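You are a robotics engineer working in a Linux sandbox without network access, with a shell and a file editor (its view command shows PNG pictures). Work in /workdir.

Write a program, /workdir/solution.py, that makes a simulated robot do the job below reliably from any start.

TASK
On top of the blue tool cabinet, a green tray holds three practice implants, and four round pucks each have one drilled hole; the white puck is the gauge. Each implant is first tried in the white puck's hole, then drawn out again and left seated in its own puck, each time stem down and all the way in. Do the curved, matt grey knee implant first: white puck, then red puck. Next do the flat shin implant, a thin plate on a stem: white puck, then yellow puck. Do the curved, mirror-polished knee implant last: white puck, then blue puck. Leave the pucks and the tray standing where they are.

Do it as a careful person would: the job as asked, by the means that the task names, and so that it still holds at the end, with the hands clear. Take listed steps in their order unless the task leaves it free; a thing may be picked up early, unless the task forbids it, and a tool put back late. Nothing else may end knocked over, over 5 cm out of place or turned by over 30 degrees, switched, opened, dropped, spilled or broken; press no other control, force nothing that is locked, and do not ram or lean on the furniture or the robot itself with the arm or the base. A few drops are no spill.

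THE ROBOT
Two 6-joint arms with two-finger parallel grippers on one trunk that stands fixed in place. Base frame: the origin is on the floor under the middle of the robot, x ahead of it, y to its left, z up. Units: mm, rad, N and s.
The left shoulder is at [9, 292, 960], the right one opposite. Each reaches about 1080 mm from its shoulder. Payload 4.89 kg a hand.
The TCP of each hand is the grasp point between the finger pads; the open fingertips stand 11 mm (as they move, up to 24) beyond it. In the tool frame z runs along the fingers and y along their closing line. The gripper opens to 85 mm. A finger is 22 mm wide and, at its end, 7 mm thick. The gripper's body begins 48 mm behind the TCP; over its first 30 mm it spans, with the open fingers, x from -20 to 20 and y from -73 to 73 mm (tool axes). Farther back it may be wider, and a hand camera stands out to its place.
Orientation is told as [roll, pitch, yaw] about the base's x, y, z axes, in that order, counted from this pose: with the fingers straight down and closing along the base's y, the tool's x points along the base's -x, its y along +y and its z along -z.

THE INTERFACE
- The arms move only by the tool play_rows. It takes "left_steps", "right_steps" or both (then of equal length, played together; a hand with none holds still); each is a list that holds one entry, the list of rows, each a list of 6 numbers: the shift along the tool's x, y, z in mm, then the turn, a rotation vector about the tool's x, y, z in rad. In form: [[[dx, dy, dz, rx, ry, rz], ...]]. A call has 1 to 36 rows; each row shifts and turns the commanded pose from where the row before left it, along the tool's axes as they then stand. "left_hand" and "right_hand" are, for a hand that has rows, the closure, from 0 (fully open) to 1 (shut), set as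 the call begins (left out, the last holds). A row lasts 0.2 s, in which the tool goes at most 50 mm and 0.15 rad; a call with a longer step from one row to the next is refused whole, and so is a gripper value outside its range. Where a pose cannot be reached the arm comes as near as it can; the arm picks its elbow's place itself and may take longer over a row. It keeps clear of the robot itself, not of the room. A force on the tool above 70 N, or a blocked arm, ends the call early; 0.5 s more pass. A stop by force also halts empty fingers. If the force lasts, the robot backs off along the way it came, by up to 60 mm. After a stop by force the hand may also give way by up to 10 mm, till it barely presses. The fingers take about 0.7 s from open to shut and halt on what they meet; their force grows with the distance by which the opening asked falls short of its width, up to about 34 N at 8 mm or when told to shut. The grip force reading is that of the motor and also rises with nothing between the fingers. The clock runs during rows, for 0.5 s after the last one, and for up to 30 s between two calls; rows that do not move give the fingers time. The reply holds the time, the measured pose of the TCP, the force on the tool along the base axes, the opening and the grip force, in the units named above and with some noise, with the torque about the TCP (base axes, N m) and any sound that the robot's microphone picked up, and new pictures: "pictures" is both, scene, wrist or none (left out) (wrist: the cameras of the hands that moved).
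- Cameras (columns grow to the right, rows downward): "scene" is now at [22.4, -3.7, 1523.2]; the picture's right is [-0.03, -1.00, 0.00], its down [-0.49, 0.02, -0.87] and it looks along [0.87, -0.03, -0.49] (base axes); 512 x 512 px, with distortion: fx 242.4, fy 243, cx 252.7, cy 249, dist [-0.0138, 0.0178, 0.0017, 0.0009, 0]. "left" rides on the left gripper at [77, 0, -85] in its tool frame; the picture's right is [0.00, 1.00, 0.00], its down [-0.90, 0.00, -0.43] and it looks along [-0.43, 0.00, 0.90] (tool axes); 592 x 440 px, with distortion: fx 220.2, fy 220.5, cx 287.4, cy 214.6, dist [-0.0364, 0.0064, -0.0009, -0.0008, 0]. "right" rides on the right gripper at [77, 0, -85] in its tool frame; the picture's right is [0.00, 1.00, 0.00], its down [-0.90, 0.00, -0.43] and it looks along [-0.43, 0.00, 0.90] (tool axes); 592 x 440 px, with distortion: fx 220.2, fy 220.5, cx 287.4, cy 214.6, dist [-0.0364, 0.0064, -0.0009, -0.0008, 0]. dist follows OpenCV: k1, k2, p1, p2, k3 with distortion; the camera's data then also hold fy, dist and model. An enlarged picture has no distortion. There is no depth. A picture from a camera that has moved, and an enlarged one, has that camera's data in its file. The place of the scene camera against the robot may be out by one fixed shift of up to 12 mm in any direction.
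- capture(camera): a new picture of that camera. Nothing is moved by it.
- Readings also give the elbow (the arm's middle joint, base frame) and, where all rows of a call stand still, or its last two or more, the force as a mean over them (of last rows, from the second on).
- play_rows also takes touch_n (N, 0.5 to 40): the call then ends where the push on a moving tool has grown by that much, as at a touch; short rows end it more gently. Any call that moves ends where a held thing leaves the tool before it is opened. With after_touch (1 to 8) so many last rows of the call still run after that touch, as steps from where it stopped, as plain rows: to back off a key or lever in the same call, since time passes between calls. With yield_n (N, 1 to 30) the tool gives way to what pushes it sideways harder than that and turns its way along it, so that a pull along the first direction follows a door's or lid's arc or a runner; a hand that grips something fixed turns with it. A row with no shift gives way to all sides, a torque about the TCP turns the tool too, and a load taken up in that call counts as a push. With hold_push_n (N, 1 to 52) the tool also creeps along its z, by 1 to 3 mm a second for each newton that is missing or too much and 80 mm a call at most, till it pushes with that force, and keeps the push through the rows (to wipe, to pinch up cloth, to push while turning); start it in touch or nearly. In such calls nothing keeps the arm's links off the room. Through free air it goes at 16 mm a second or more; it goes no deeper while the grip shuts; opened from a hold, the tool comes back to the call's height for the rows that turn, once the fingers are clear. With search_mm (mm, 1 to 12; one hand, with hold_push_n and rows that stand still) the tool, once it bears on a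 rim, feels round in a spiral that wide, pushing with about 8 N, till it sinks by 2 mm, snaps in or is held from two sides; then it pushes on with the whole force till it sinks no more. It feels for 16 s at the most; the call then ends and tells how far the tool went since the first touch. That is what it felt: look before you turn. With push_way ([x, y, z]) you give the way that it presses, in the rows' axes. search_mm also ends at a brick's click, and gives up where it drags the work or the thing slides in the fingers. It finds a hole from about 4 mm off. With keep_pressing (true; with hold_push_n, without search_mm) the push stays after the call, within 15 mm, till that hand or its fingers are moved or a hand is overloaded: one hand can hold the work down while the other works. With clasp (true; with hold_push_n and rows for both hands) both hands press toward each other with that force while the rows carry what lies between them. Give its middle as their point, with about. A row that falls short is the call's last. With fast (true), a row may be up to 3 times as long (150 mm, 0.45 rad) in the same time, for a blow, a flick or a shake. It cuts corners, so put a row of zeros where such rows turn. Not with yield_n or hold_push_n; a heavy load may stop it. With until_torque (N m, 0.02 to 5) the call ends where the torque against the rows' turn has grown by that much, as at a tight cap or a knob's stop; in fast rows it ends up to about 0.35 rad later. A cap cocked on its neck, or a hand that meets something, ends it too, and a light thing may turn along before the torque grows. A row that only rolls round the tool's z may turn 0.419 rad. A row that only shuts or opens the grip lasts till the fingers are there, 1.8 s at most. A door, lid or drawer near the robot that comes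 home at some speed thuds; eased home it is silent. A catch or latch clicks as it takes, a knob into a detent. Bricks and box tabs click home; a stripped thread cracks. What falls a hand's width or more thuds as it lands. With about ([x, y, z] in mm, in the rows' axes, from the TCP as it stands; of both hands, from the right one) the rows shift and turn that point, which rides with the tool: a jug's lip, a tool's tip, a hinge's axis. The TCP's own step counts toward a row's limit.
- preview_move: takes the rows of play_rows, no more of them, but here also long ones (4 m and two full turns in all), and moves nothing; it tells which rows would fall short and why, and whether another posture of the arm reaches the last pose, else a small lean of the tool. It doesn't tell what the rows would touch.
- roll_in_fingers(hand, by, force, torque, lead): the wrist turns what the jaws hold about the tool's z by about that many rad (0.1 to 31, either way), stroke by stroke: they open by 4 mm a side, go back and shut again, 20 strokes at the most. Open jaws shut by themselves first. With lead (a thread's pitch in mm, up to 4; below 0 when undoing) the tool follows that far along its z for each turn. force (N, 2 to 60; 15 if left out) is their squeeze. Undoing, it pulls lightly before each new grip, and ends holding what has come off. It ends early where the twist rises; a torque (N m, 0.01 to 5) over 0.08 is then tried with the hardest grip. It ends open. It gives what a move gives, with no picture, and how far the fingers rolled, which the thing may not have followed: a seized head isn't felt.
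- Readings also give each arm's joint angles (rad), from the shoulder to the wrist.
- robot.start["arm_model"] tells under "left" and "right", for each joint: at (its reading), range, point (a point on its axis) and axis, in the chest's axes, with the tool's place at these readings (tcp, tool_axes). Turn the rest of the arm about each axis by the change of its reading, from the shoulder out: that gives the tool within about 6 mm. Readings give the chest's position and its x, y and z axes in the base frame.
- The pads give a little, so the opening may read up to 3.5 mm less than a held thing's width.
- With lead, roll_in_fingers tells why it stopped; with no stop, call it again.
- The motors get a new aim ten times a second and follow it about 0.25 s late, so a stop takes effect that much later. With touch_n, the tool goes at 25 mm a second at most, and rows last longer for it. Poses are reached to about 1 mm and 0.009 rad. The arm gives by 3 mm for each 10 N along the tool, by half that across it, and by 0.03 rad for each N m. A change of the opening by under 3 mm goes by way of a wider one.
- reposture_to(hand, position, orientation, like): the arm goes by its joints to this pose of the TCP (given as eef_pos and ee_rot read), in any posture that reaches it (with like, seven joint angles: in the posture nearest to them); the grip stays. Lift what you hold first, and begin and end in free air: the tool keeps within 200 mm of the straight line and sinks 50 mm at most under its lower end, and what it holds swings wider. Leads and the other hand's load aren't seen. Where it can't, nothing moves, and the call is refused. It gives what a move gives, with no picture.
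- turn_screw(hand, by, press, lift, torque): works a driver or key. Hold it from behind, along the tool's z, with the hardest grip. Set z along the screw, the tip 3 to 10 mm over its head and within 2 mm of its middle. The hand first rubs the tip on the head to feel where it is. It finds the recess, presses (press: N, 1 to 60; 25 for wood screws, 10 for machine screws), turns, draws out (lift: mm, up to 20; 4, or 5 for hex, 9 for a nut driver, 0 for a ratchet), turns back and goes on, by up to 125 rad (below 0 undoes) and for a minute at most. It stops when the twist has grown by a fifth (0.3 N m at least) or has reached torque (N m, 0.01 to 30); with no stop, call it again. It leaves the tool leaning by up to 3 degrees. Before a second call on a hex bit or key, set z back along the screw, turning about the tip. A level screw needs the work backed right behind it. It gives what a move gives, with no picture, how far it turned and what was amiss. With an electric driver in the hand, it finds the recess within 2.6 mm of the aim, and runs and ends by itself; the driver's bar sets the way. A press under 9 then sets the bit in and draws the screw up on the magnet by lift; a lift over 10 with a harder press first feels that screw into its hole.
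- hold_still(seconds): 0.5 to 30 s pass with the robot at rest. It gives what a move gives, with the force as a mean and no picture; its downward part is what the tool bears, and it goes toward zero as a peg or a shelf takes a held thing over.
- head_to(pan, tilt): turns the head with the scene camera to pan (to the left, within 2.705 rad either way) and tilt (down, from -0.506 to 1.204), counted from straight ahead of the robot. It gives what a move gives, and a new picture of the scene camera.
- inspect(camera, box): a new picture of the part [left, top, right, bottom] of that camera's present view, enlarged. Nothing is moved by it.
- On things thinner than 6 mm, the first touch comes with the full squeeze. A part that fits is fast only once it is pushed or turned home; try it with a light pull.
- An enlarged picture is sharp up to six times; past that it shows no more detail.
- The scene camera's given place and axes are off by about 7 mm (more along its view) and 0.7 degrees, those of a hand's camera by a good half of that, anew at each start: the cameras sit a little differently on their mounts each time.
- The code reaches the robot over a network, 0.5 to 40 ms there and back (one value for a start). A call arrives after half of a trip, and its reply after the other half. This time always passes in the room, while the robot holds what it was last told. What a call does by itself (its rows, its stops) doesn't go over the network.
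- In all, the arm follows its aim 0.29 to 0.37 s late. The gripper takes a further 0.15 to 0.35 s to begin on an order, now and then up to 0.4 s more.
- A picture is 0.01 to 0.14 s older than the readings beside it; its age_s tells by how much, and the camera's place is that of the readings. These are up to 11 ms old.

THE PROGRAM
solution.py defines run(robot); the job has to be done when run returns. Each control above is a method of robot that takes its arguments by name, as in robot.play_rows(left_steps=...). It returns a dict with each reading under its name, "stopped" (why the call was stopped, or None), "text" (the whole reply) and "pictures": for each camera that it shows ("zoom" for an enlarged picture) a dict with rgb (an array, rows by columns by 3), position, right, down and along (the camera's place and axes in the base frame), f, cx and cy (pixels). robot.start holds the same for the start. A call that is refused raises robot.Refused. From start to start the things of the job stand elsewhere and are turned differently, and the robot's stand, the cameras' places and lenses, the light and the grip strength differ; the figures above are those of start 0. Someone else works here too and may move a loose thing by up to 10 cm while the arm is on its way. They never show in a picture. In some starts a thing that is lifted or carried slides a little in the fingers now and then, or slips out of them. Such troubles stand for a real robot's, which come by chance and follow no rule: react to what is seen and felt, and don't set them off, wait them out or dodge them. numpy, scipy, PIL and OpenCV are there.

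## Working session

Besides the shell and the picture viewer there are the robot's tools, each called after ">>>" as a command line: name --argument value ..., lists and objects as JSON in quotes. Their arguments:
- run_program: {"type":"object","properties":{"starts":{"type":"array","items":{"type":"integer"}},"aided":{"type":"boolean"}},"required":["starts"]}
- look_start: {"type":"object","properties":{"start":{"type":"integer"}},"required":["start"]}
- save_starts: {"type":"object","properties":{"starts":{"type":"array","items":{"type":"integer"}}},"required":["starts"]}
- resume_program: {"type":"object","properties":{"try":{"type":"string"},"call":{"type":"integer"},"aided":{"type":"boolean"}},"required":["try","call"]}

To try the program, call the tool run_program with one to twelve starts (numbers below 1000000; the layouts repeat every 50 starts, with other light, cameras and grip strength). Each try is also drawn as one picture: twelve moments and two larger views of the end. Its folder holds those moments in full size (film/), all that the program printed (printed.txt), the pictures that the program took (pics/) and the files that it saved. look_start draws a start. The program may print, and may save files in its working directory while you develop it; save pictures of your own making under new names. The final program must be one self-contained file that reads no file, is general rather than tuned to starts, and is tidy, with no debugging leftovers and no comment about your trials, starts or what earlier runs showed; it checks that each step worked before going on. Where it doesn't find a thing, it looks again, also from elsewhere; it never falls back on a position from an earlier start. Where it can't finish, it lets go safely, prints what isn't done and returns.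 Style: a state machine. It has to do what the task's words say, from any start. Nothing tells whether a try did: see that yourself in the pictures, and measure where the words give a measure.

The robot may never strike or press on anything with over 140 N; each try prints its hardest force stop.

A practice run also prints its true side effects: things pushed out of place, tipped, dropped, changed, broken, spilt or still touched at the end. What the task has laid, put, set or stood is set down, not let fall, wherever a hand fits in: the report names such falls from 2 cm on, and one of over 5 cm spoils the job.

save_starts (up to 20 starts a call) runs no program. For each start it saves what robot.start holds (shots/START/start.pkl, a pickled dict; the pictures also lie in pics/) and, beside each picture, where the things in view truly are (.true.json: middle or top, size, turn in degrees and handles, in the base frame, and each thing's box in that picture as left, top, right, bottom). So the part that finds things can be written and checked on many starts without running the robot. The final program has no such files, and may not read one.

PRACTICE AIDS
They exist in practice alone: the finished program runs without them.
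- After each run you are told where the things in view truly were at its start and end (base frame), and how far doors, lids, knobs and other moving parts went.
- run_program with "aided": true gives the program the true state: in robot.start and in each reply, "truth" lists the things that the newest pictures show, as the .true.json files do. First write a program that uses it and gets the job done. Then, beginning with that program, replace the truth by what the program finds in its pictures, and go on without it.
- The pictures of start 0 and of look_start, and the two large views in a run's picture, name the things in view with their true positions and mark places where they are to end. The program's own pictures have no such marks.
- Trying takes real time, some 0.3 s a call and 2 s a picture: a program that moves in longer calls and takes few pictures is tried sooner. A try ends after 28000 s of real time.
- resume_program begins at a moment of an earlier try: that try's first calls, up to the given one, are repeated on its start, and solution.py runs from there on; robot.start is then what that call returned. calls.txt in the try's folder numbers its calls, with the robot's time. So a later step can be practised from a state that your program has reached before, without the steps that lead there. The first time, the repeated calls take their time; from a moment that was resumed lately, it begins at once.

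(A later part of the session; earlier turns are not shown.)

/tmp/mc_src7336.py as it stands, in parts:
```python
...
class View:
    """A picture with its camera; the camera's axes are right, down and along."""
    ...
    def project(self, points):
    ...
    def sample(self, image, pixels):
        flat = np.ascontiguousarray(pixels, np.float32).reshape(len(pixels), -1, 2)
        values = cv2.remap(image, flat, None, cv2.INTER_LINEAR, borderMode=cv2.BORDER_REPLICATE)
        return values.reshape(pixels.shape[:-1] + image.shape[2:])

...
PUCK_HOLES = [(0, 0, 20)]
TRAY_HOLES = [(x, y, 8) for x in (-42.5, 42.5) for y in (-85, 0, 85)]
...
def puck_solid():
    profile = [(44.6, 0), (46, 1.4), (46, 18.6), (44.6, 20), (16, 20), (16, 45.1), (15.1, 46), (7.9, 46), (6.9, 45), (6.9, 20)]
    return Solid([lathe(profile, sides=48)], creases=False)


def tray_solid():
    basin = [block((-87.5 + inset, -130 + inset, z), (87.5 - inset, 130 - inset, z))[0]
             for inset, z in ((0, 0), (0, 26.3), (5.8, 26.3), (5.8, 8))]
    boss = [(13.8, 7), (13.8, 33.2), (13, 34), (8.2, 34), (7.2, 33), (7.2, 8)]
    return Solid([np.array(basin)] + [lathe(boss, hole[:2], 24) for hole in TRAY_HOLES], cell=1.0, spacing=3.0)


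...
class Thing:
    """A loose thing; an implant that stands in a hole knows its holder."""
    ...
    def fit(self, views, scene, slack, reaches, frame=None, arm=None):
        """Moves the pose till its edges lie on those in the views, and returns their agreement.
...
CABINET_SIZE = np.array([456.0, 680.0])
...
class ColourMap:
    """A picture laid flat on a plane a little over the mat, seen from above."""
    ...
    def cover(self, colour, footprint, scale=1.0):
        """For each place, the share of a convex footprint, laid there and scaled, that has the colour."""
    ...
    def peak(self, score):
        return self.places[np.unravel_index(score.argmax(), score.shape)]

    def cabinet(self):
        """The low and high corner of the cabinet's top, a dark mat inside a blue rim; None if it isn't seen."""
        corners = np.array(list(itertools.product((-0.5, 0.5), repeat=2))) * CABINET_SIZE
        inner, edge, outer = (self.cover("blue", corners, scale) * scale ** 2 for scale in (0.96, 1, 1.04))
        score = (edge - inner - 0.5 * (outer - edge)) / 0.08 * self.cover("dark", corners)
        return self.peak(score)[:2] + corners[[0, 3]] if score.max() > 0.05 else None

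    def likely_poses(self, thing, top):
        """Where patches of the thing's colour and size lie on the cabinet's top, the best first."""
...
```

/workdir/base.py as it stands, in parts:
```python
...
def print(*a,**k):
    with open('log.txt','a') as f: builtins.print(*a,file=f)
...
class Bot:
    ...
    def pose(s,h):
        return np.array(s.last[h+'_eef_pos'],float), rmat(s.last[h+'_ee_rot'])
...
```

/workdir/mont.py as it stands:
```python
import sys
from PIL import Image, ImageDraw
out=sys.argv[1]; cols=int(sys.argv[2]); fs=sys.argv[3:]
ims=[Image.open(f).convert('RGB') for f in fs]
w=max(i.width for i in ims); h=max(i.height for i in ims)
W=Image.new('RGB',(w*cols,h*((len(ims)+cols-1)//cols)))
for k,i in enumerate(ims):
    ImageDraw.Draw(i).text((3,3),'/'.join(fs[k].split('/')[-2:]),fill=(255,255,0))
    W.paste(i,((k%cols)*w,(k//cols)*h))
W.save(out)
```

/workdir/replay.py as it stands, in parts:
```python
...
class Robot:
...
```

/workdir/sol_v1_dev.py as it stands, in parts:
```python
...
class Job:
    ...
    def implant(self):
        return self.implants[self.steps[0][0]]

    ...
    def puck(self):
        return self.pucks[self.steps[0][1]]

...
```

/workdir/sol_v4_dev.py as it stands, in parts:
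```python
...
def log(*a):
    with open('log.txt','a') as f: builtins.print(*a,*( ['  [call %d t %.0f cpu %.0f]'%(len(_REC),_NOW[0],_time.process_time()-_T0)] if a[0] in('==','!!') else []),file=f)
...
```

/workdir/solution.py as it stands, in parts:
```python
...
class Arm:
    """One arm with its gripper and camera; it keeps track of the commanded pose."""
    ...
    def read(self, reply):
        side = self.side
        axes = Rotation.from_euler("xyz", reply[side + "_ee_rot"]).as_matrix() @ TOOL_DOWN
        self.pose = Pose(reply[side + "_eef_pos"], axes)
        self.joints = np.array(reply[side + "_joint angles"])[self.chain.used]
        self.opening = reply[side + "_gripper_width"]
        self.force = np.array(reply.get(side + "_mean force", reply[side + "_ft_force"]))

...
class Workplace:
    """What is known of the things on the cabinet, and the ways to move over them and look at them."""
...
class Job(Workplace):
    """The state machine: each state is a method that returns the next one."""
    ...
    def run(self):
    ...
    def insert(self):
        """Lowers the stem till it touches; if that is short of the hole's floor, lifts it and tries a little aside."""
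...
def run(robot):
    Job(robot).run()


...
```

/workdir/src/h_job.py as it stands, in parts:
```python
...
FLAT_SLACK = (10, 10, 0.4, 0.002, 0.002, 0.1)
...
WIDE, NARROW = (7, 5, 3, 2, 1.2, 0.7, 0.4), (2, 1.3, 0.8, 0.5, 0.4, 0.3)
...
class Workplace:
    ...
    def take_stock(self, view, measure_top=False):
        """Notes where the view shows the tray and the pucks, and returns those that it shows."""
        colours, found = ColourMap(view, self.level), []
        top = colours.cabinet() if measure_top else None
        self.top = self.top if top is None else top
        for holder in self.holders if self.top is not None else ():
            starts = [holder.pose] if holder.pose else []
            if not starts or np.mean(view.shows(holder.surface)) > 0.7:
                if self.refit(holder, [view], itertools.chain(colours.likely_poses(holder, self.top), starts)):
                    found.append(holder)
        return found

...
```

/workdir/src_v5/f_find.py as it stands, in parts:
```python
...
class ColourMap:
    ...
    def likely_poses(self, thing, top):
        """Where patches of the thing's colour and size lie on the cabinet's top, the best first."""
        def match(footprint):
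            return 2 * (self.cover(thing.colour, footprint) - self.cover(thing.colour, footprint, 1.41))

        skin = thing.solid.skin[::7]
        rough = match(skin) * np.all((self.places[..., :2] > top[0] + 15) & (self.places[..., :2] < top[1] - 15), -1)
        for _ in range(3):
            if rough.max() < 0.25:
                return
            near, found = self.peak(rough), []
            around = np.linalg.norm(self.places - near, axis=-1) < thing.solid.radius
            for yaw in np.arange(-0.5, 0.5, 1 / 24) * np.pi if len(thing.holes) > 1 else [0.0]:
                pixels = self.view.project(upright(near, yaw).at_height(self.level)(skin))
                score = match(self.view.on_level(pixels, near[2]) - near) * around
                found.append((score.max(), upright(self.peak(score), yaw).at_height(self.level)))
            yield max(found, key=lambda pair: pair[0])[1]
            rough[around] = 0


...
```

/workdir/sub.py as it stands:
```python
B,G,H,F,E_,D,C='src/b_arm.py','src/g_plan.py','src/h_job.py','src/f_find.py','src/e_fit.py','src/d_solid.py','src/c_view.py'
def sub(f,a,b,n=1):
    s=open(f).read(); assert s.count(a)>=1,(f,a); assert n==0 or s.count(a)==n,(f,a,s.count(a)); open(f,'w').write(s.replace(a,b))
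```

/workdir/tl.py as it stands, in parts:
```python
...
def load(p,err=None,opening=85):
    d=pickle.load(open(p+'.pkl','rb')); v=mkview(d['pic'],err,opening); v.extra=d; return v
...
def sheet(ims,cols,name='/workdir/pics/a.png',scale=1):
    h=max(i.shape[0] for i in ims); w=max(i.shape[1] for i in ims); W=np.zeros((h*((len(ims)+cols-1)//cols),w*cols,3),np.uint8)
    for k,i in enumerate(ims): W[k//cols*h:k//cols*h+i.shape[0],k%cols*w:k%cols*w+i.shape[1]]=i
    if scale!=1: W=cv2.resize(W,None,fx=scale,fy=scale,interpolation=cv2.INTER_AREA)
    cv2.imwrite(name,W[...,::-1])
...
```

```bash
cd /workdir && grep -n "inserted\|!!\|held\|refit white" runs/023_start212/log.txt | sed -n 1,90p | cut -c1-220
```

```text
4:   refit white puck [608.65  92.04 960.18] 0.79 <2>
9:   refit white puck [581.38  88.   960.36] 0.51 <6>
12:   refit white puck [579.41  88.77 961.55] 0.82 <12>
18:   refit white puck [577.61  87.97 960.35] 0.82 <20>
38:   held 0.84 tip in tool [21.24 -0.5  68.74] moved [ 0.14  0.64 -0.36] [ 0.009 -0.012 -0.012] w 59.9 <30>
40:   refit white puck [577.88  88.61 960.28] 0.87 <31>
41:   held 0.82 tip in tool [20.69 -0.72 68.88] moved [-0.55 -0.21  0.14] [-0.    -0.004  0.001] w 59.9 <32>
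43:   held 0.82 tip in tool [20.67 -0.72 68.92] moved [-0.02 -0.01  0.04] [-0.     0.003 -0.002] w 59.9 <33>
44:   refit white puck [577.81  88.75 960.1 ] 0.86 <34>
51:   inserted [-0.62 -0.11  0.25] [ 0.5  0.3 -2.1] [ 0.    -0.002  0.   ] aside [0. 0.] sight [0.83 0.47] probe 0
65:   held 0.82 tip in tool [31.1   0.28 64.64] moved [-0.69  0.62  0.06] [-0.001 -0.009 -0.007] w 60.3 <37>
68:   held 0.76 tip in tool [31.48  0.19 65.9 ] moved [ 0.38 -0.09  1.26] [0.002 0.009 0.006] w 60.3 <39>
70:   held 0.8 tip in tool [28.54  0.58 67.57] moved [-2.95  0.39  1.67] [-0.001 -0.063  0.   ] w 60.3 <40>
78:   inserted [-0.51 -0.6   0.03] [ 0.   0.3 -2.4] [ 0.001 -0.001 -0.001] aside [0. 0.] sight [0.95 0.55] probe 0
93:   held 0.73 tip in tool [21.04  0.67 51.31] moved [-0.9   0.54  0.42] [ 0.001 -0.003 -0.014] w 42.3 <44>
95:   refit white puck [577.08  88.85 960.3 ] 0.86 <45>
96:   held 0.78 tip in tool [21.47  0.76 51.22] moved [ 0.43  0.09 -0.09] [0.017 0.004 0.01 ] w 42.3 <46>
98:   held 0.79 tip in tool [21.77  0.99 50.9 ] moved [ 0.3   0.23 -0.32] [0.002 0.001 0.004] w 42.3 <47>
99:   refit white puck [576.97  88.93 960.37] 0.88 <48>
104:   inserted [-0.41 -0.23  0.06] [ 0.1 -1.1 -0.3] [ 0.001 -0.002  0.004] aside [0. 0.] sight [0.74 1.38] probe 0
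118:   held 0.72 tip in tool [20.73  0.97 51.13] moved [-0.78  1.02  0.32] [ 0.024 -0.003  0.003] w 42.6 <51>
121:   held 0.77 tip in tool [20.54  1.11 51.15] moved [-0.2   0.15  0.02] [ 0.002  0.001 -0.003] w 42.6 <53>
123:   held 0.77 tip in tool [21.04  0.8  50.99] moved [ 0.5  -0.32 -0.16] [-0.001  0.001 -0.004] w 42.6 <54>
129:   inserted [ 1.41  0.19 -0.46] [-0.3  0.   1.5] [ 0.004 -0.002  0.004] aside [0. 0.] sight [1.16 1.07] probe 0
143:   held search [0.54, 0.49, 0.68, 0.66]
144:   held 0.68 tip in tool [35.26  1.09 76.6 ] moved [ 4.17  1.71 12.57] [-0.016 -0.062 -0.014] w 60.1 <58>
146:   refit white puck [576.47  88.99 960.16] 0.87 <59>
147:   held 0.76 tip in tool [34.2   0.94 76.5 ] moved [-1.06 -0.15 -0.1 ] [ 0.001 -0.029  0.004] w 60.1 <60>
149:   held 0.77 tip in tool [34.29  0.9  76.52] moved [ 0.09 -0.04  0.02] [-0.001  0.002 -0.002] w 60.1 <61>
150:   refit white puck [576.52  88.93 960.15] 0.84 <62>
157:   inserted [-0.24 -0.93 25.82] [ 0.8  1.1 -1.4] [ 0.004 -0.003  0.001] aside [0. 0.] sight [0.65 0.36] probe 0
163:   inserted [-0.18  0.25 25.92] [ 0.1  0.1 -2.4] [ 0.005 -0.003 -0.   ] aside [0.25 0.5 ] sight [0.65 0.35] probe 1
165:   held 0.78 tip in tool [34.12  0.94 76.52] moved [-0.16  0.05 -0.  ] [ 0.001 -0.002  0.001] w 60.1 <63>
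166:   refit white puck [576.45  89.06 960.08] 0.85 <64>
171:   inserted [ 0.13  0.47 26.05] [ 0.   0.1 -2.2] [ 0.005 -0.005 -0.002] aside [1.   0.25] sight [0.65 0.35] probe 2
178:   inserted [-2.17 -0.13 25.95] [-0.2  0.  -2.6] [ 0.005 -0.005 -0.002] aside [-1.5  0. ] sight [0.66 0.36] probe 3
185:   inserted [ 1.53 -0.34 26.15] [ 0.1 -0.4 -2.7] [ 0.005 -0.005  0.   ] aside [ 1.5  -0.25] sight [0.63 0.36] probe 4
190:   inserted [-1.11  1.34 26.15] [-0.1  0.2 -2.1] [ 0.006 -0.004 -0.001] aside [-1.    1.25] sight [0.65 0.35] probe 5
197:   inserted [ 0.63  1.36 25.95] [-0.4 -0.9 -1.8] [ 0.005 -0.005  0.   ] aside [1.  1.5] sight [0.64 0.35] probe 6
204:   inserted [-1.71 -0.56 25.55] [ 0.   0.3 -2.3] [ 0.006 -0.004 -0.001] aside [-1. -1.] sight [0.66 0.36] probe 7
206:   held 0.77 tip in tool [34.22  1.24 76.53] moved [0.09 0.29 0.02] [ 0.    -0.001  0.001] w 60.1 <65>
207:   refit white puck [576.56  89.18 960.19] 0.85 <66>
211:   inserted [ 0.89 -1.49 26.05] [-1.  -0.5 -2.8] [-0.003  0.003 -0.003] aside [ 0.75 -1.5 ] sight [0.62 0.36] probe 8
217:   inserted [ 0.99  0.21 26.05] [-0.7  0.3 -1.6] [-0.003  0.003 -0.003] aside [1.75 1.  ] sight [0.62 0.34] probe 9
221:   inserted [ 1.69  0.9  26.15] [ 0.1  0.3 -1.6] [-0.003  0.003 -0.002] aside [2.   1.25] sight [0.62 0.34] probe 10
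226:   inserted [-0.81 -2.4  25.95] [ 0.3 -0.5 -2.1] [-0.003  0.003 -0.002] aside [-0.75 -2.  ] sight [0.64 0.36] probe 11
233:   inserted [ 2.61 -0.96 26.15] [ 0.  -0.3 -3.1] [-0.002  0.004 -0.002] aside [ 2.5  -0.75] sight [0.61 0.35] probe 12
240:   inserted [ 0.09  1.3  25.85] [-0.5  0.  -1.7] [-0.003  0.003 -0.002] aside [0.  2.5] sight [0.63 0.34] probe 13
242:   held 0.77 tip in tool [34.26  1.13 76.37] moved [ 0.04 -0.1  -0.16] [0.002 0.002 0.001] w 60.1 <67>
243:   refit white puck [576.82  89.08 960.24] 0.85 <68>
247:   inserted [ 0.43  1.56 25.83] [-0.5 -0.2 -1.5] [-0.004  0.004  0.005] aside [1.25 2.25] sight [0.63 0.34] probe 14
248:!! insert the stem does not enter the white puck   [call 247 t 376 cpu 66]
250:   refit white puck [577.01  89.21 960.29] 0.87 <69>
251:   held 0.77 tip in tool [33.99  0.86 76.31] moved [-0.27 -0.28 -0.07] [-0.    -0.001 -0.   ] w 60.1 <70>
253:   held 0.76 tip in tool [34.37  0.62 76.64] moved [ 0.38 -0.24  0.33] [ 0.001 -0.002  0.001] w 60.1 <71>
254:   refit white puck [576.69  88.77 960.04] 0.85 <72>
261:   inserted [-0.08  0.42 25.64] [-0.1  0.6 -1.5] [-0.004  0.002  0.004] aside [0. 0.] sight [0.63 0.35] probe 0
268:   inserted [ 0.42 -0.38 25.84] [-0.8  0.6 -2.2] [-0.004  0.002  0.004] aside [ 0.5 -0.5] sight [0.63 0.35] probe 1
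270:   held 0.78 tip in tool [28.99  1.06 79.34] moved [-5.38  0.44  2.7 ] [-0.005 -0.087  0.001] w 60.1 <73>
271:   refit white puck [576.84  89.05 960.08] 0.84 <74>
274:   inserted [ 0.26  0.58 -0.98] [-0.3  0.  -2.7] [ 0.001  0.005 -0.003] aside [0.5  0.25] sight [0.68 0.37] probe 2
287:   held 0.77 tip in tool [29.78  0.85 63.58] moved [-1.68  0.09 -0.47] [ 0.001 -0.045  0.   ] w 60.2 <77>
290:   held 0.7 tip in tool [30.51  0.31 63.62] moved [ 0.73 -0.54  0.04] [-0.004  0.015 -0.016] w 60.2 <79>
292:   held 0.7 tip in tool [30.41  0.17 63.15] moved [-0.1  -0.14 -0.47] [ 0.001 -0.002  0.001] w 60.2 <80>
298:   inserted [-0.55 -0.08  0.28] [-0.2  0.4 -2.9] [0.002 0.001 0.   ] aside [0. 0.] sight [ 1.18 -0.18] probe 0
349:   refit white puck [576.22  88.58 960.44] 0.86 <98>
358:   refit white puck [608.04 112.28 960.41] 0.88 <100>
```

```bash
cd /workdir && python mont.py pics/m1.png 2 runs/023_start212/v058* runs/023_start212/v061* runs/023_start212/v071* runs/023_start212/v073*
```

```text
(no output)
```

View /workdir/pics/m1.png

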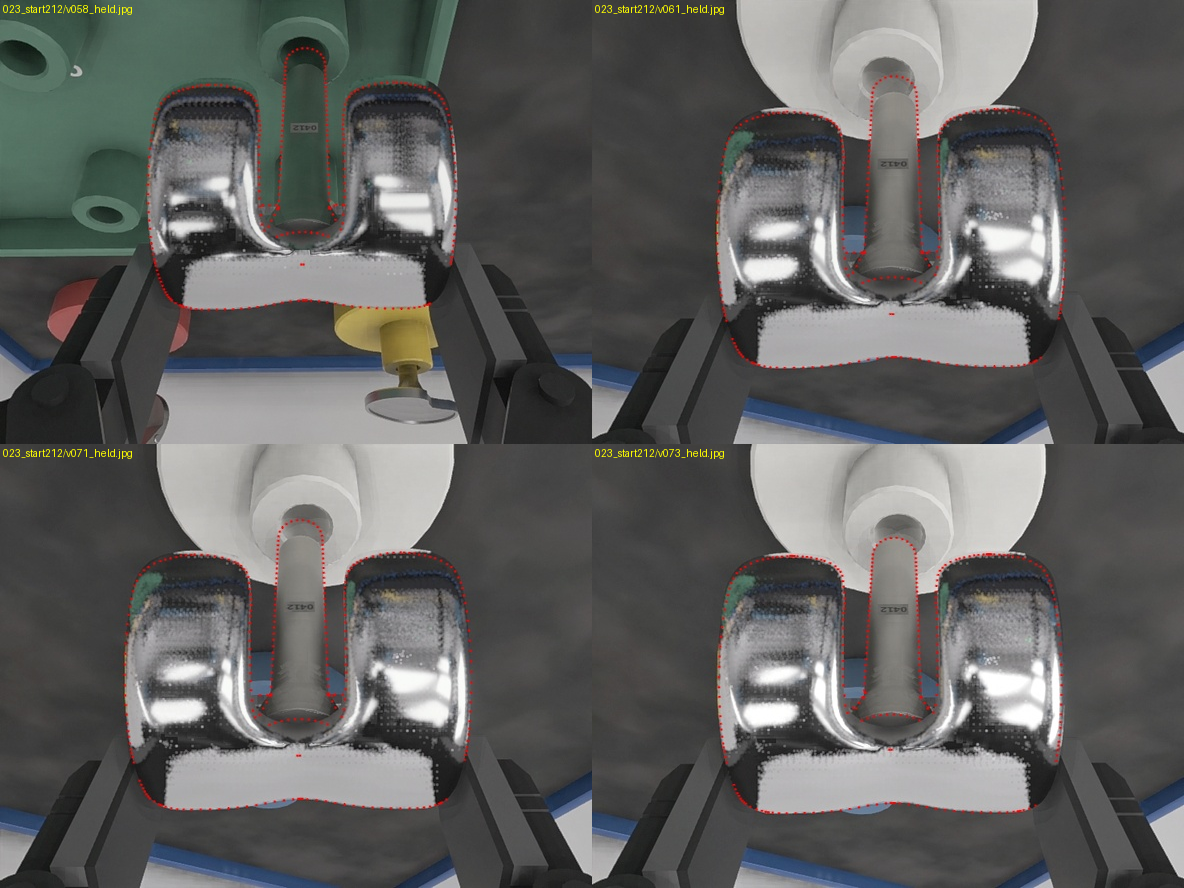

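```bash
cd /workdir && cat replay.py tl.py; ls runs | grep -v start; ls -d runs/02[0-3]_* runs/016_* runs/014_*; for r in runs/01[4-9]_* runs/02[1-3]_*; do [ -f $r/log.txt ] && echo -n "$(basename $r):$(grep -c 'inserted' $r/log.txt)/$(grep -c 'probe 0' $r/log.txt) "; done
```

```text
# python replay.py RUNDIR [extra.py]: replays recorded replies through the present src, in /tmp/replay
import sys,pickle,os,cv2,glob,shutil
def unpack(r):
    r=dict(r); r['pictures']={k:dict(p,rgb=cv2.imdecode(p['rgb'],1)) for k,p in r['pictures'].items()}; return r
class End(BaseException): pass
class Robot:
    class Refused(Exception): pass
    def __init__(s,d): st,s.rec=pickle.load(open(d+'/rec.pkl','rb')); s.start=unpack(st); s.i=0
    def __getattr__(s,n):
        def call(**k):
            if s.i>=len(s.rec) or s.rec[s.i][0]!=n: print('replay ends at',s.i,n); raise End()
            r=s.rec[s.i][2]; s.i+=1
            if isinstance(r,str): raise s.Refused(r)
            return unpack(r)
        return call
if __name__=='__main__':
    d=os.path.abspath(sys.argv[1]); extra=[os.path.abspath(f) for f in sys.argv[2:]]
    shutil.rmtree('/tmp/replay',ignore_errors=True); os.makedirs('/tmp/replay'); os.chdir('/tmp/replay'); os.environ['REPLAY']='1'
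    for f in sorted(glob.glob('/workdir/src/*.py'))+['/workdir/dev.py']+extra: exec(compile(open(f).read(),f,'exec'))
    try: run(Robot(d))
    except End: pass
import glob,pickle,time,json,sys
for f in sorted(glob.glob('/workdir/src/*.py')): exec(compile(open(f).read(),f,'exec'))
class FakeArm:
    def __init__(s,err=None,pose=None,opening=85): s.mount_error=err or Pose(); s.pose=pose; s.opening=opening
def mkview(pic,err=None,opening=85):
    v=View(pic)
    if err is None: return v
    return View(pic,FakeArm(err,v.told@CAMERA_MOUNT.inverse(),opening))
def load(p,err=None,opening=85):
    d=pickle.load(open(p+'.pkl','rb')); v=mkview(d['pic'],err,opening); v.extra=d; return v
def loadpic(p,err=None,opening=85):
    d=json.load(open(p+'.json')); d['rgb']=cv2.imread(p+'.png')[...,::-1].copy(); return mkview(d,err,opening)
def draw(v,things,scale=1,scene=None,gamma=1):
    im=cv2.resize((255*(v.rgb/255)**gamma).astype(np.uint8),None,fx=scale,fy=scale,interpolation=cv2.INTER_CUBIC)
    for t in things:
        X,k,l=t.edges(v,things if scene is None else scene)
        for (x,y) in (v.project(X)+.5)*scale-.5:
            cv2.circle(im,(int(x*16),int(y*16)),12,(255,0,0),-1,cv2.LINE_AA,4)
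    return im
def sheet(ims,cols,name='/workdir/pics/a.png',scale=1):
    h=max(i.shape[0] for i in ims); w=max(i.shape[1] for i in ims); W=np.zeros((h*((len(ims)+cols-1)//cols),w*cols,3),np.uint8)
    for k,i in enumerate(ims): W[k//cols*h:k//cols*h+i.shape[0],k%cols*w:k%cols*w+i.shape[1]]=i
    if scale!=1: W=cv2.resize(W,None,fx=scale,fy=scale,interpolation=cv2.INTER_AREA)
    cv2.imwrite(name,W[...,::-1])
np.set_printoptions(precision=2,suppress=True,linewidth=160)
import re
def recviews(run,kinds=('capture',)):
    st,rec=pickle.load(open(run+'/rec.pkl','rb')); errs={}
    for l in open(run+'/log.txt'):
        m=re.match(r'\s+calib (\w+) \[(.*?)\] \[(.*?)\] \[(.*?)\]',l)
        if m: errs[m[1]]=Pose([float(v) for v in m[3].split()],turn(np.radians([float(v) for v in m[4].split()])))
    out=[]; w={}
    for i,(n,k,r) in enumerate(rec):
        if isinstance(r,str): continue
        for s in errs:
            if s+'_gripper_width' in r: w[s]=r[s+'_gripper_width']
        if n in kinds:
            for p in r['pictures'].values():
                p=dict(p,rgb=cv2.imdecode(p['rgb'],1)); s=k.get('camera')
                v=mkview(p,errs.get(s),w.get(s,85)); v.call=i; v.side=s; out.append(v)
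    return out
def ortho(v,z,lo,hi,cell):
    x,y=np.meshgrid(np.arange(hi[0],lo[0],-cell),np.arange(hi[1],lo[1],-cell),indexing='ij')
    P=np.stack([x,y,np.full(x.shape,z)],-1); return v.sample(v.rgb,v.project(P))*v.shows(P)[...,None].astype(np.uint8)
runs/014_start0
runs/014_start10
runs/014_start11
runs/014_start12
runs/014_start13
runs/014_start14
runs/014_start15
runs/014_start7
runs/014_start8
runs/014_start9
runs/016_start20
runs/016_start21
runs/016_start22
runs/016_start23
runs/016_start24
runs/016_start25
runs/016_start26
runs/016_start27
runs/016_start28
runs/016_start29
runs/016_start51
runs/016_start53
runs/020_start109
runs/020_start123
runs/021_start150
runs/021_start152
runs/021_start155
runs/021_start158
runs/021_start159
runs/021_start163
runs/021_start173
runs/021_start174
runs/021_start175
runs/021_start176
runs/022_start104
runs/023_start200
runs/023_start212
runs/023_start223
014_start0:16/6 014_start10:6/6 014_start11:7/6 014_start12:16/6 014_start13:7/6 014_start14:8/6 014_start15:9/6 014_start7:6/6 014_start8:10/6 014_start9:6/6 015_start16:6/6 015_start17:8/6 015_start18:12/6 015_start19:10/6 016_start20:9/6 016_start21:10/6 016_start22:10/6 016_start23:7/6 016_start24:7/6 016_start25:8/6 016_start26:11/6 016_start27:8/6 016_start28:6/6 016_start29:10/6 016_start51:7/6 016_start53:7/6 018_start72:6/5 018_start73:6/5 018_start74:5/4 018_start75:7/4 018_start76:0/0 019_start100:12/4 019_start102:1/1 019_start105:7/6 019_start108:1/1 019_start113:3/2 019_start119:10/8 021_start150:8/6 021_start152:6/6 021_start155:9/6 021_start158:13/2 021_start159:6/5 021_start163:4/3 021_start173:7/6 021_start174:6/6 021_start175:7/6 021_start176:0/0 022_start104:0/0 023_start200:0/0 023_start212:23/7 023_start223:9/6 
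```

```bash
cd /workdir && mkdir -p held && cat > harvest.py <<'EOF'
import sys,os,pickle,shutil
sys.path.insert(0,'/workdir')
from replay import Robot,End
import cv2
d=os.path.abspath(sys.argv[1]); name=os.path.basename(d); w='/tmp/h_'+name
shutil.rmtree(w,ignore_errors=True); os.makedirs(w); os.chdir(w); os.environ['REPLAY']='1'
exec(compile(open(d+'/solution.py').read(),'sol','exec'))
show=lambda *a:None
CASES=[]; LAST=[]
def pv(v): return dict(told=(v.told.p,v.told.R),pose=(v.pose.p,v.pose.R),hand=((v.hand[0].p,v.hand[0].R),v.hand[1]),f=v.f,centre=v.centre,rgb=cv2.imencode('.png',v.rgb)[1])
_cu=Arm.close_up
def cu(self,*a,**k):
    v=_cu(self,*a,**k); LAST[:]=[v]; return v
Arm.close_up=cu
_sh=Workplace.sight_held
def sh(self,earlier=None):
    c=dict(kind='held',name=self.implant.name,tool=(self.arm.pose.p,self.arm.pose.R),hold=(self.hold.p,self.hold.R),things={t.name:t.pose and (t.pose.p,t.pose.R) for t in self.things},state=sys._getframe(1).f_code.co_name,puck=self.puck.name)
    r=_sh(self,earlier)
    c.update(view=pv(LAST[0]),earlier=earlier and pv(earlier),result=(self.hold.p,self.hold.R)); CASES.append(c); return r
Workplace.sight_held=sh
_rel=Job.release
def rel(self):
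    CASES.append(dict(kind='in',tool=(self.arm.pose.p,self.arm.pose.R),floor=self.goal.p.copy(),probes=len(self.touches),hold=(self.hold.p,self.hold.R))); return _rel(self)
Job.release=rel
try: run(Robot(d))
except End: pass
pickle.dump(CASES,open('/workdir/held/'+name+'.pkl','wb')); print(name,len(CASES),sum(c['kind']=='in' for c in CASES))
EOF
(ls -d runs/023_start212 runs/023_start223 runs/021_start1{50,52,55,58,59,73,74,75} runs/016_* runs/014_start{0,12,8,15} runs/015_start1{8,9} | OMP_NUM_THREADS=1 OPENBLAS_NUM_THREADS=1 xargs -n1 -P1 python harvest.py > held/log.txt 2>&1 &) ; python mont.py pics/m1.png 2 runs/023_start200/v002* runs/023_start200/v010*
```

```text
(no output)
```

View /workdir/pics/m1.png

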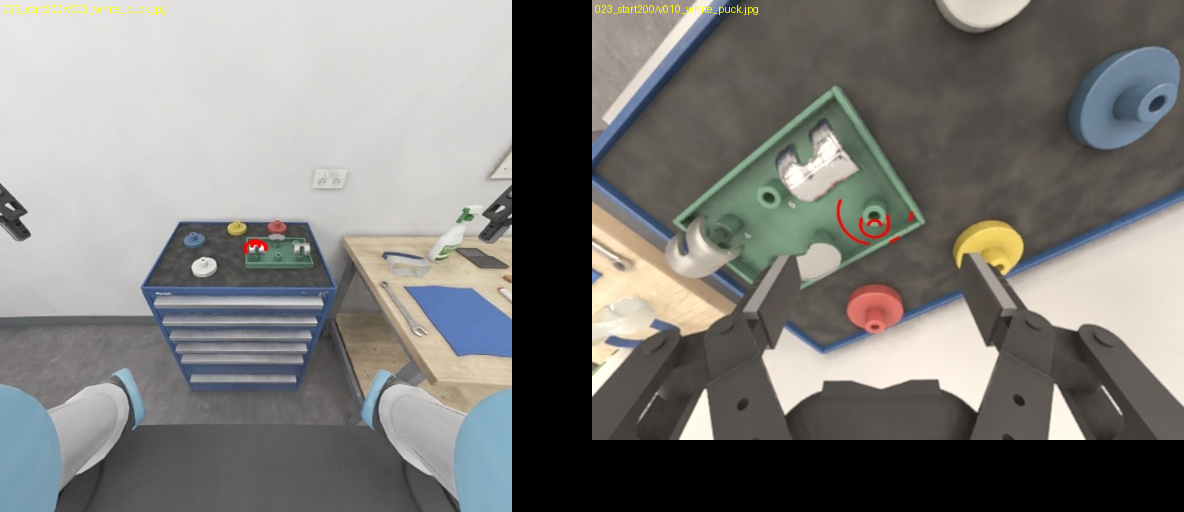

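```bash
cd /workdir && cat > t_w.py <<'EOF'
from tl import *
st,rec=pickle.load(open('runs/023_start200/rec.pkl','rb'))
p=rec[2][2]['pictures']['scene']; p=dict(p,rgb=cv2.imdecode(p['rgb'],1)); v=View(p)
cm=ColourMap(v,960); top=cm.cabinet(); print(top)
w=Thing('w',puck_solid(),'white',PUCK_HOLES)
for q in cm.likely_poses(w,top):
    w.pose=q; print(q.p, w.fit([v],[],FLAT_SLACK[:5]+(0.001,),WIDE), w.pose.p)
corners = np.array(list(itertools.product((-0.5, 0.5), repeat=2))) * CABINET_SIZE
inner, edge, outer = (cm.cover("blue", corners, scale) * scale ** 2 for scale in (0.96, 1, 1.04))
score = (edge - inner - 0.5 * (outer - edge)) / 0.08 * cm.cover("dark", corners); print(score.max())
flat=v.sample(v.rgb,v.project(cm.places))
ims=[flat]+[np.uint8(np.dstack([cm.masks[c]]*3)*255) for c in ('blue','white','dark')]+[np.uint8(np.dstack([score.clip(0)/score.max()]*3)*255)]
sheet([i[::-1,::-1] for i in ims],3,'pics/m1.png')
EOF
python t_w.py
```

```text
[[ 493. -289.]
 [ 949.  391.]]
[730. -18. 960.] 0.5896552010527752 [724.81 -11.93 959.99]
[610. 198. 960.] 0.7895513847518172 [609.07 195.41 960.24]
[ 730. -219.  960.] 0.5631336016133165 [ 733.09 -211.42  959.98]
0.26070502
```

View /workdir/pics/m1.png

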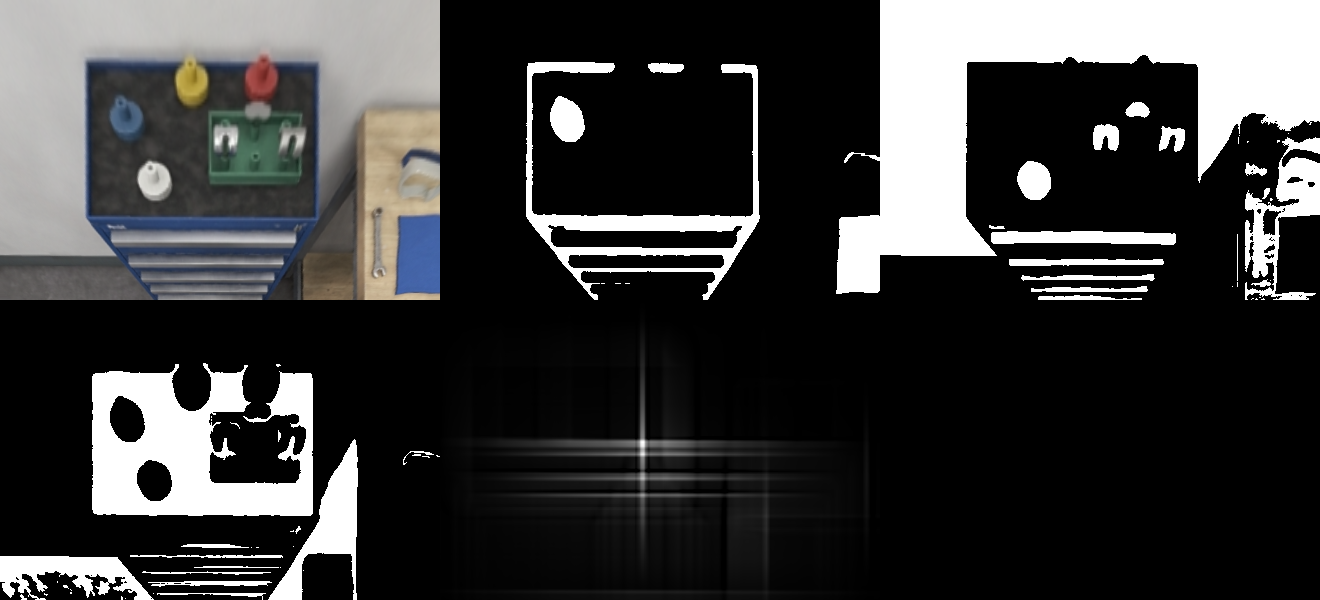

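```bash
cd /workdir && cp -r src src_v6 && python - <<'EOF'
from sub import *
sub(F,'''        for _ in range(3):
            if rough.max() < 0.25:
                return
            near, found = self.peak(rough), []
''','''        patches = []
        while len(patches) < 4 and rough.max() > 0.25:
            near, found = self.peak(rough), []
''')
sub(F,'''            yield max(found, key=lambda pair: pair[0])[1]
            rough[around] = 0
''','''            patches.append(max(found, key=lambda pair: pair[0]))
            rough[around] = 0
        log("   patches", thing.name, [(round(float(s), 2), p.p[:2]) for s, p in patches])  #D
        return [pose for _, pose in sorted(patches, key=lambda pair: -pair[0])]
''')
sub(H,'itertools.chain(colours.likely_poses(holder, self.top), starts)','colours.likely_poses(holder, self.top) + starts')
EOF
cat > t_w2.py <<'EOF'
from tl import *
import tl
S={h:Thing(h,puck_solid() if h!='green' else tray_solid(),h,PUCK_HOLES if h!='green' else TRAY_HOLES) for h in ('white','green','red','yellow','blue')}
out=[]; tl.log=lambda *a: out.append(a[2])
import collections; good=collections.defaultdict(list); bad=collections.defaultdict(list)
for d in sys.argv[1:]:
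    st,rec=pickle.load(open(d+'/rec.pkl','rb')); L=open(d+'/log.txt').read()
    truth={}
    for h in S:
        m=re.findall(r'refit %s \[(.*?)\] (0\.[6-9]\d*)'%('tray' if h=='green' else h+' puck'),L.split('== plan')[0])
        if m: truth[h]=np.array([float(x) for x in m[-1][0].split()])[:2]
    if 'start200' in d: truth['white']=np.array([589,188.])
    n=0
    for name,k,r in rec:
        if name in('head_to','capture') and n<4:
            n+=1
            p=list(r['pictures'].values())[0]; v=View(dict(p,rgb=cv2.imdecode(p['rgb'],1))); cm=ColourMap(v,960); top=cm.cabinet()
            if top is None: continue
            for h,t in S.items():
                out.clear(); cm.likely_poses(t,top)
                for s,p in out[0]:
                    if h in truth: (good if np.linalg.norm(p-truth[h])<45 else bad)[h,name].append(s)
for k in good: print(k,'good',len(good[k]),np.sort(good[k])[:8],'bad',len(bad[k]),np.sort(bad[k])[::-1][:8])
EOF
OMP_NUM_THREADS=1 python t_w2.py runs/023_* runs/021_* runs/016_*; cat held/log.txt
```

```text
('white', 'head_to') good 26 [0.86 0.89 0.89 0.89 0.89 0.89 0.89 0.9 ] bad 69 [0.52 0.52 0.5  0.5  0.48 0.47 0.47 0.47]
('green', 'head_to') good 26 [0.65 0.66 0.67 0.67 0.68 0.69 0.7  0.7 ] bad 0 []
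('red', 'head_to') good 35 [0.57 0.63 0.67 0.67 0.7  0.72 0.73 0.75] bad 1 [0.8]
('yellow', 'head_to') good 35 [0.55 0.59 0.64 0.68 0.68 0.69 0.72 0.73] bad 0 []
('blue', 'head_to') good 38 [0.55 0.56 0.56 0.58 0.58 0.62 0.63 0.63] bad 61 [0.36 0.36 0.35 0.35 0.35 0.34 0.33 0.33]
('green', 'capture') good 60 [0.32 0.35 0.37 0.37 0.38 0.38 0.39 0.4 ] bad 14 [0.51 0.43 0.43 0.42 0.42 0.4  0.4  0.39]
('red', 'capture') good 66 [0.36 0.42 0.43 0.49 0.5  0.63 0.64 0.65] bad 5 [0.34 0.24 0.23 0.22 0.18]
('yellow', 'capture') good 80 [0.66 0.7  0.71 0.71 0.8  0.81 0.84 0.85] bad 0 []
('blue', 'capture') good 80 [0.25 0.34 0.36 0.42 0.43 0.43 0.43 0.44] bad 153 [0.52 0.45 0.4  0.38 0.38 0.31 0.28 0.27]
('white', 'capture') good 72 [0.65 0.72 0.73 0.73 0.76 0.78 0.79 0.79] bad 111 [0.55 0.54 0.54 0.53 0.53 0.52 0.52 0.52]
carry: the matt knee has left the fingers
CRASH
014_start0 5 0
CRASH
014_start12 3 0
CRASH
014_start15 3 0
CRASH
014_start8 3 0
```

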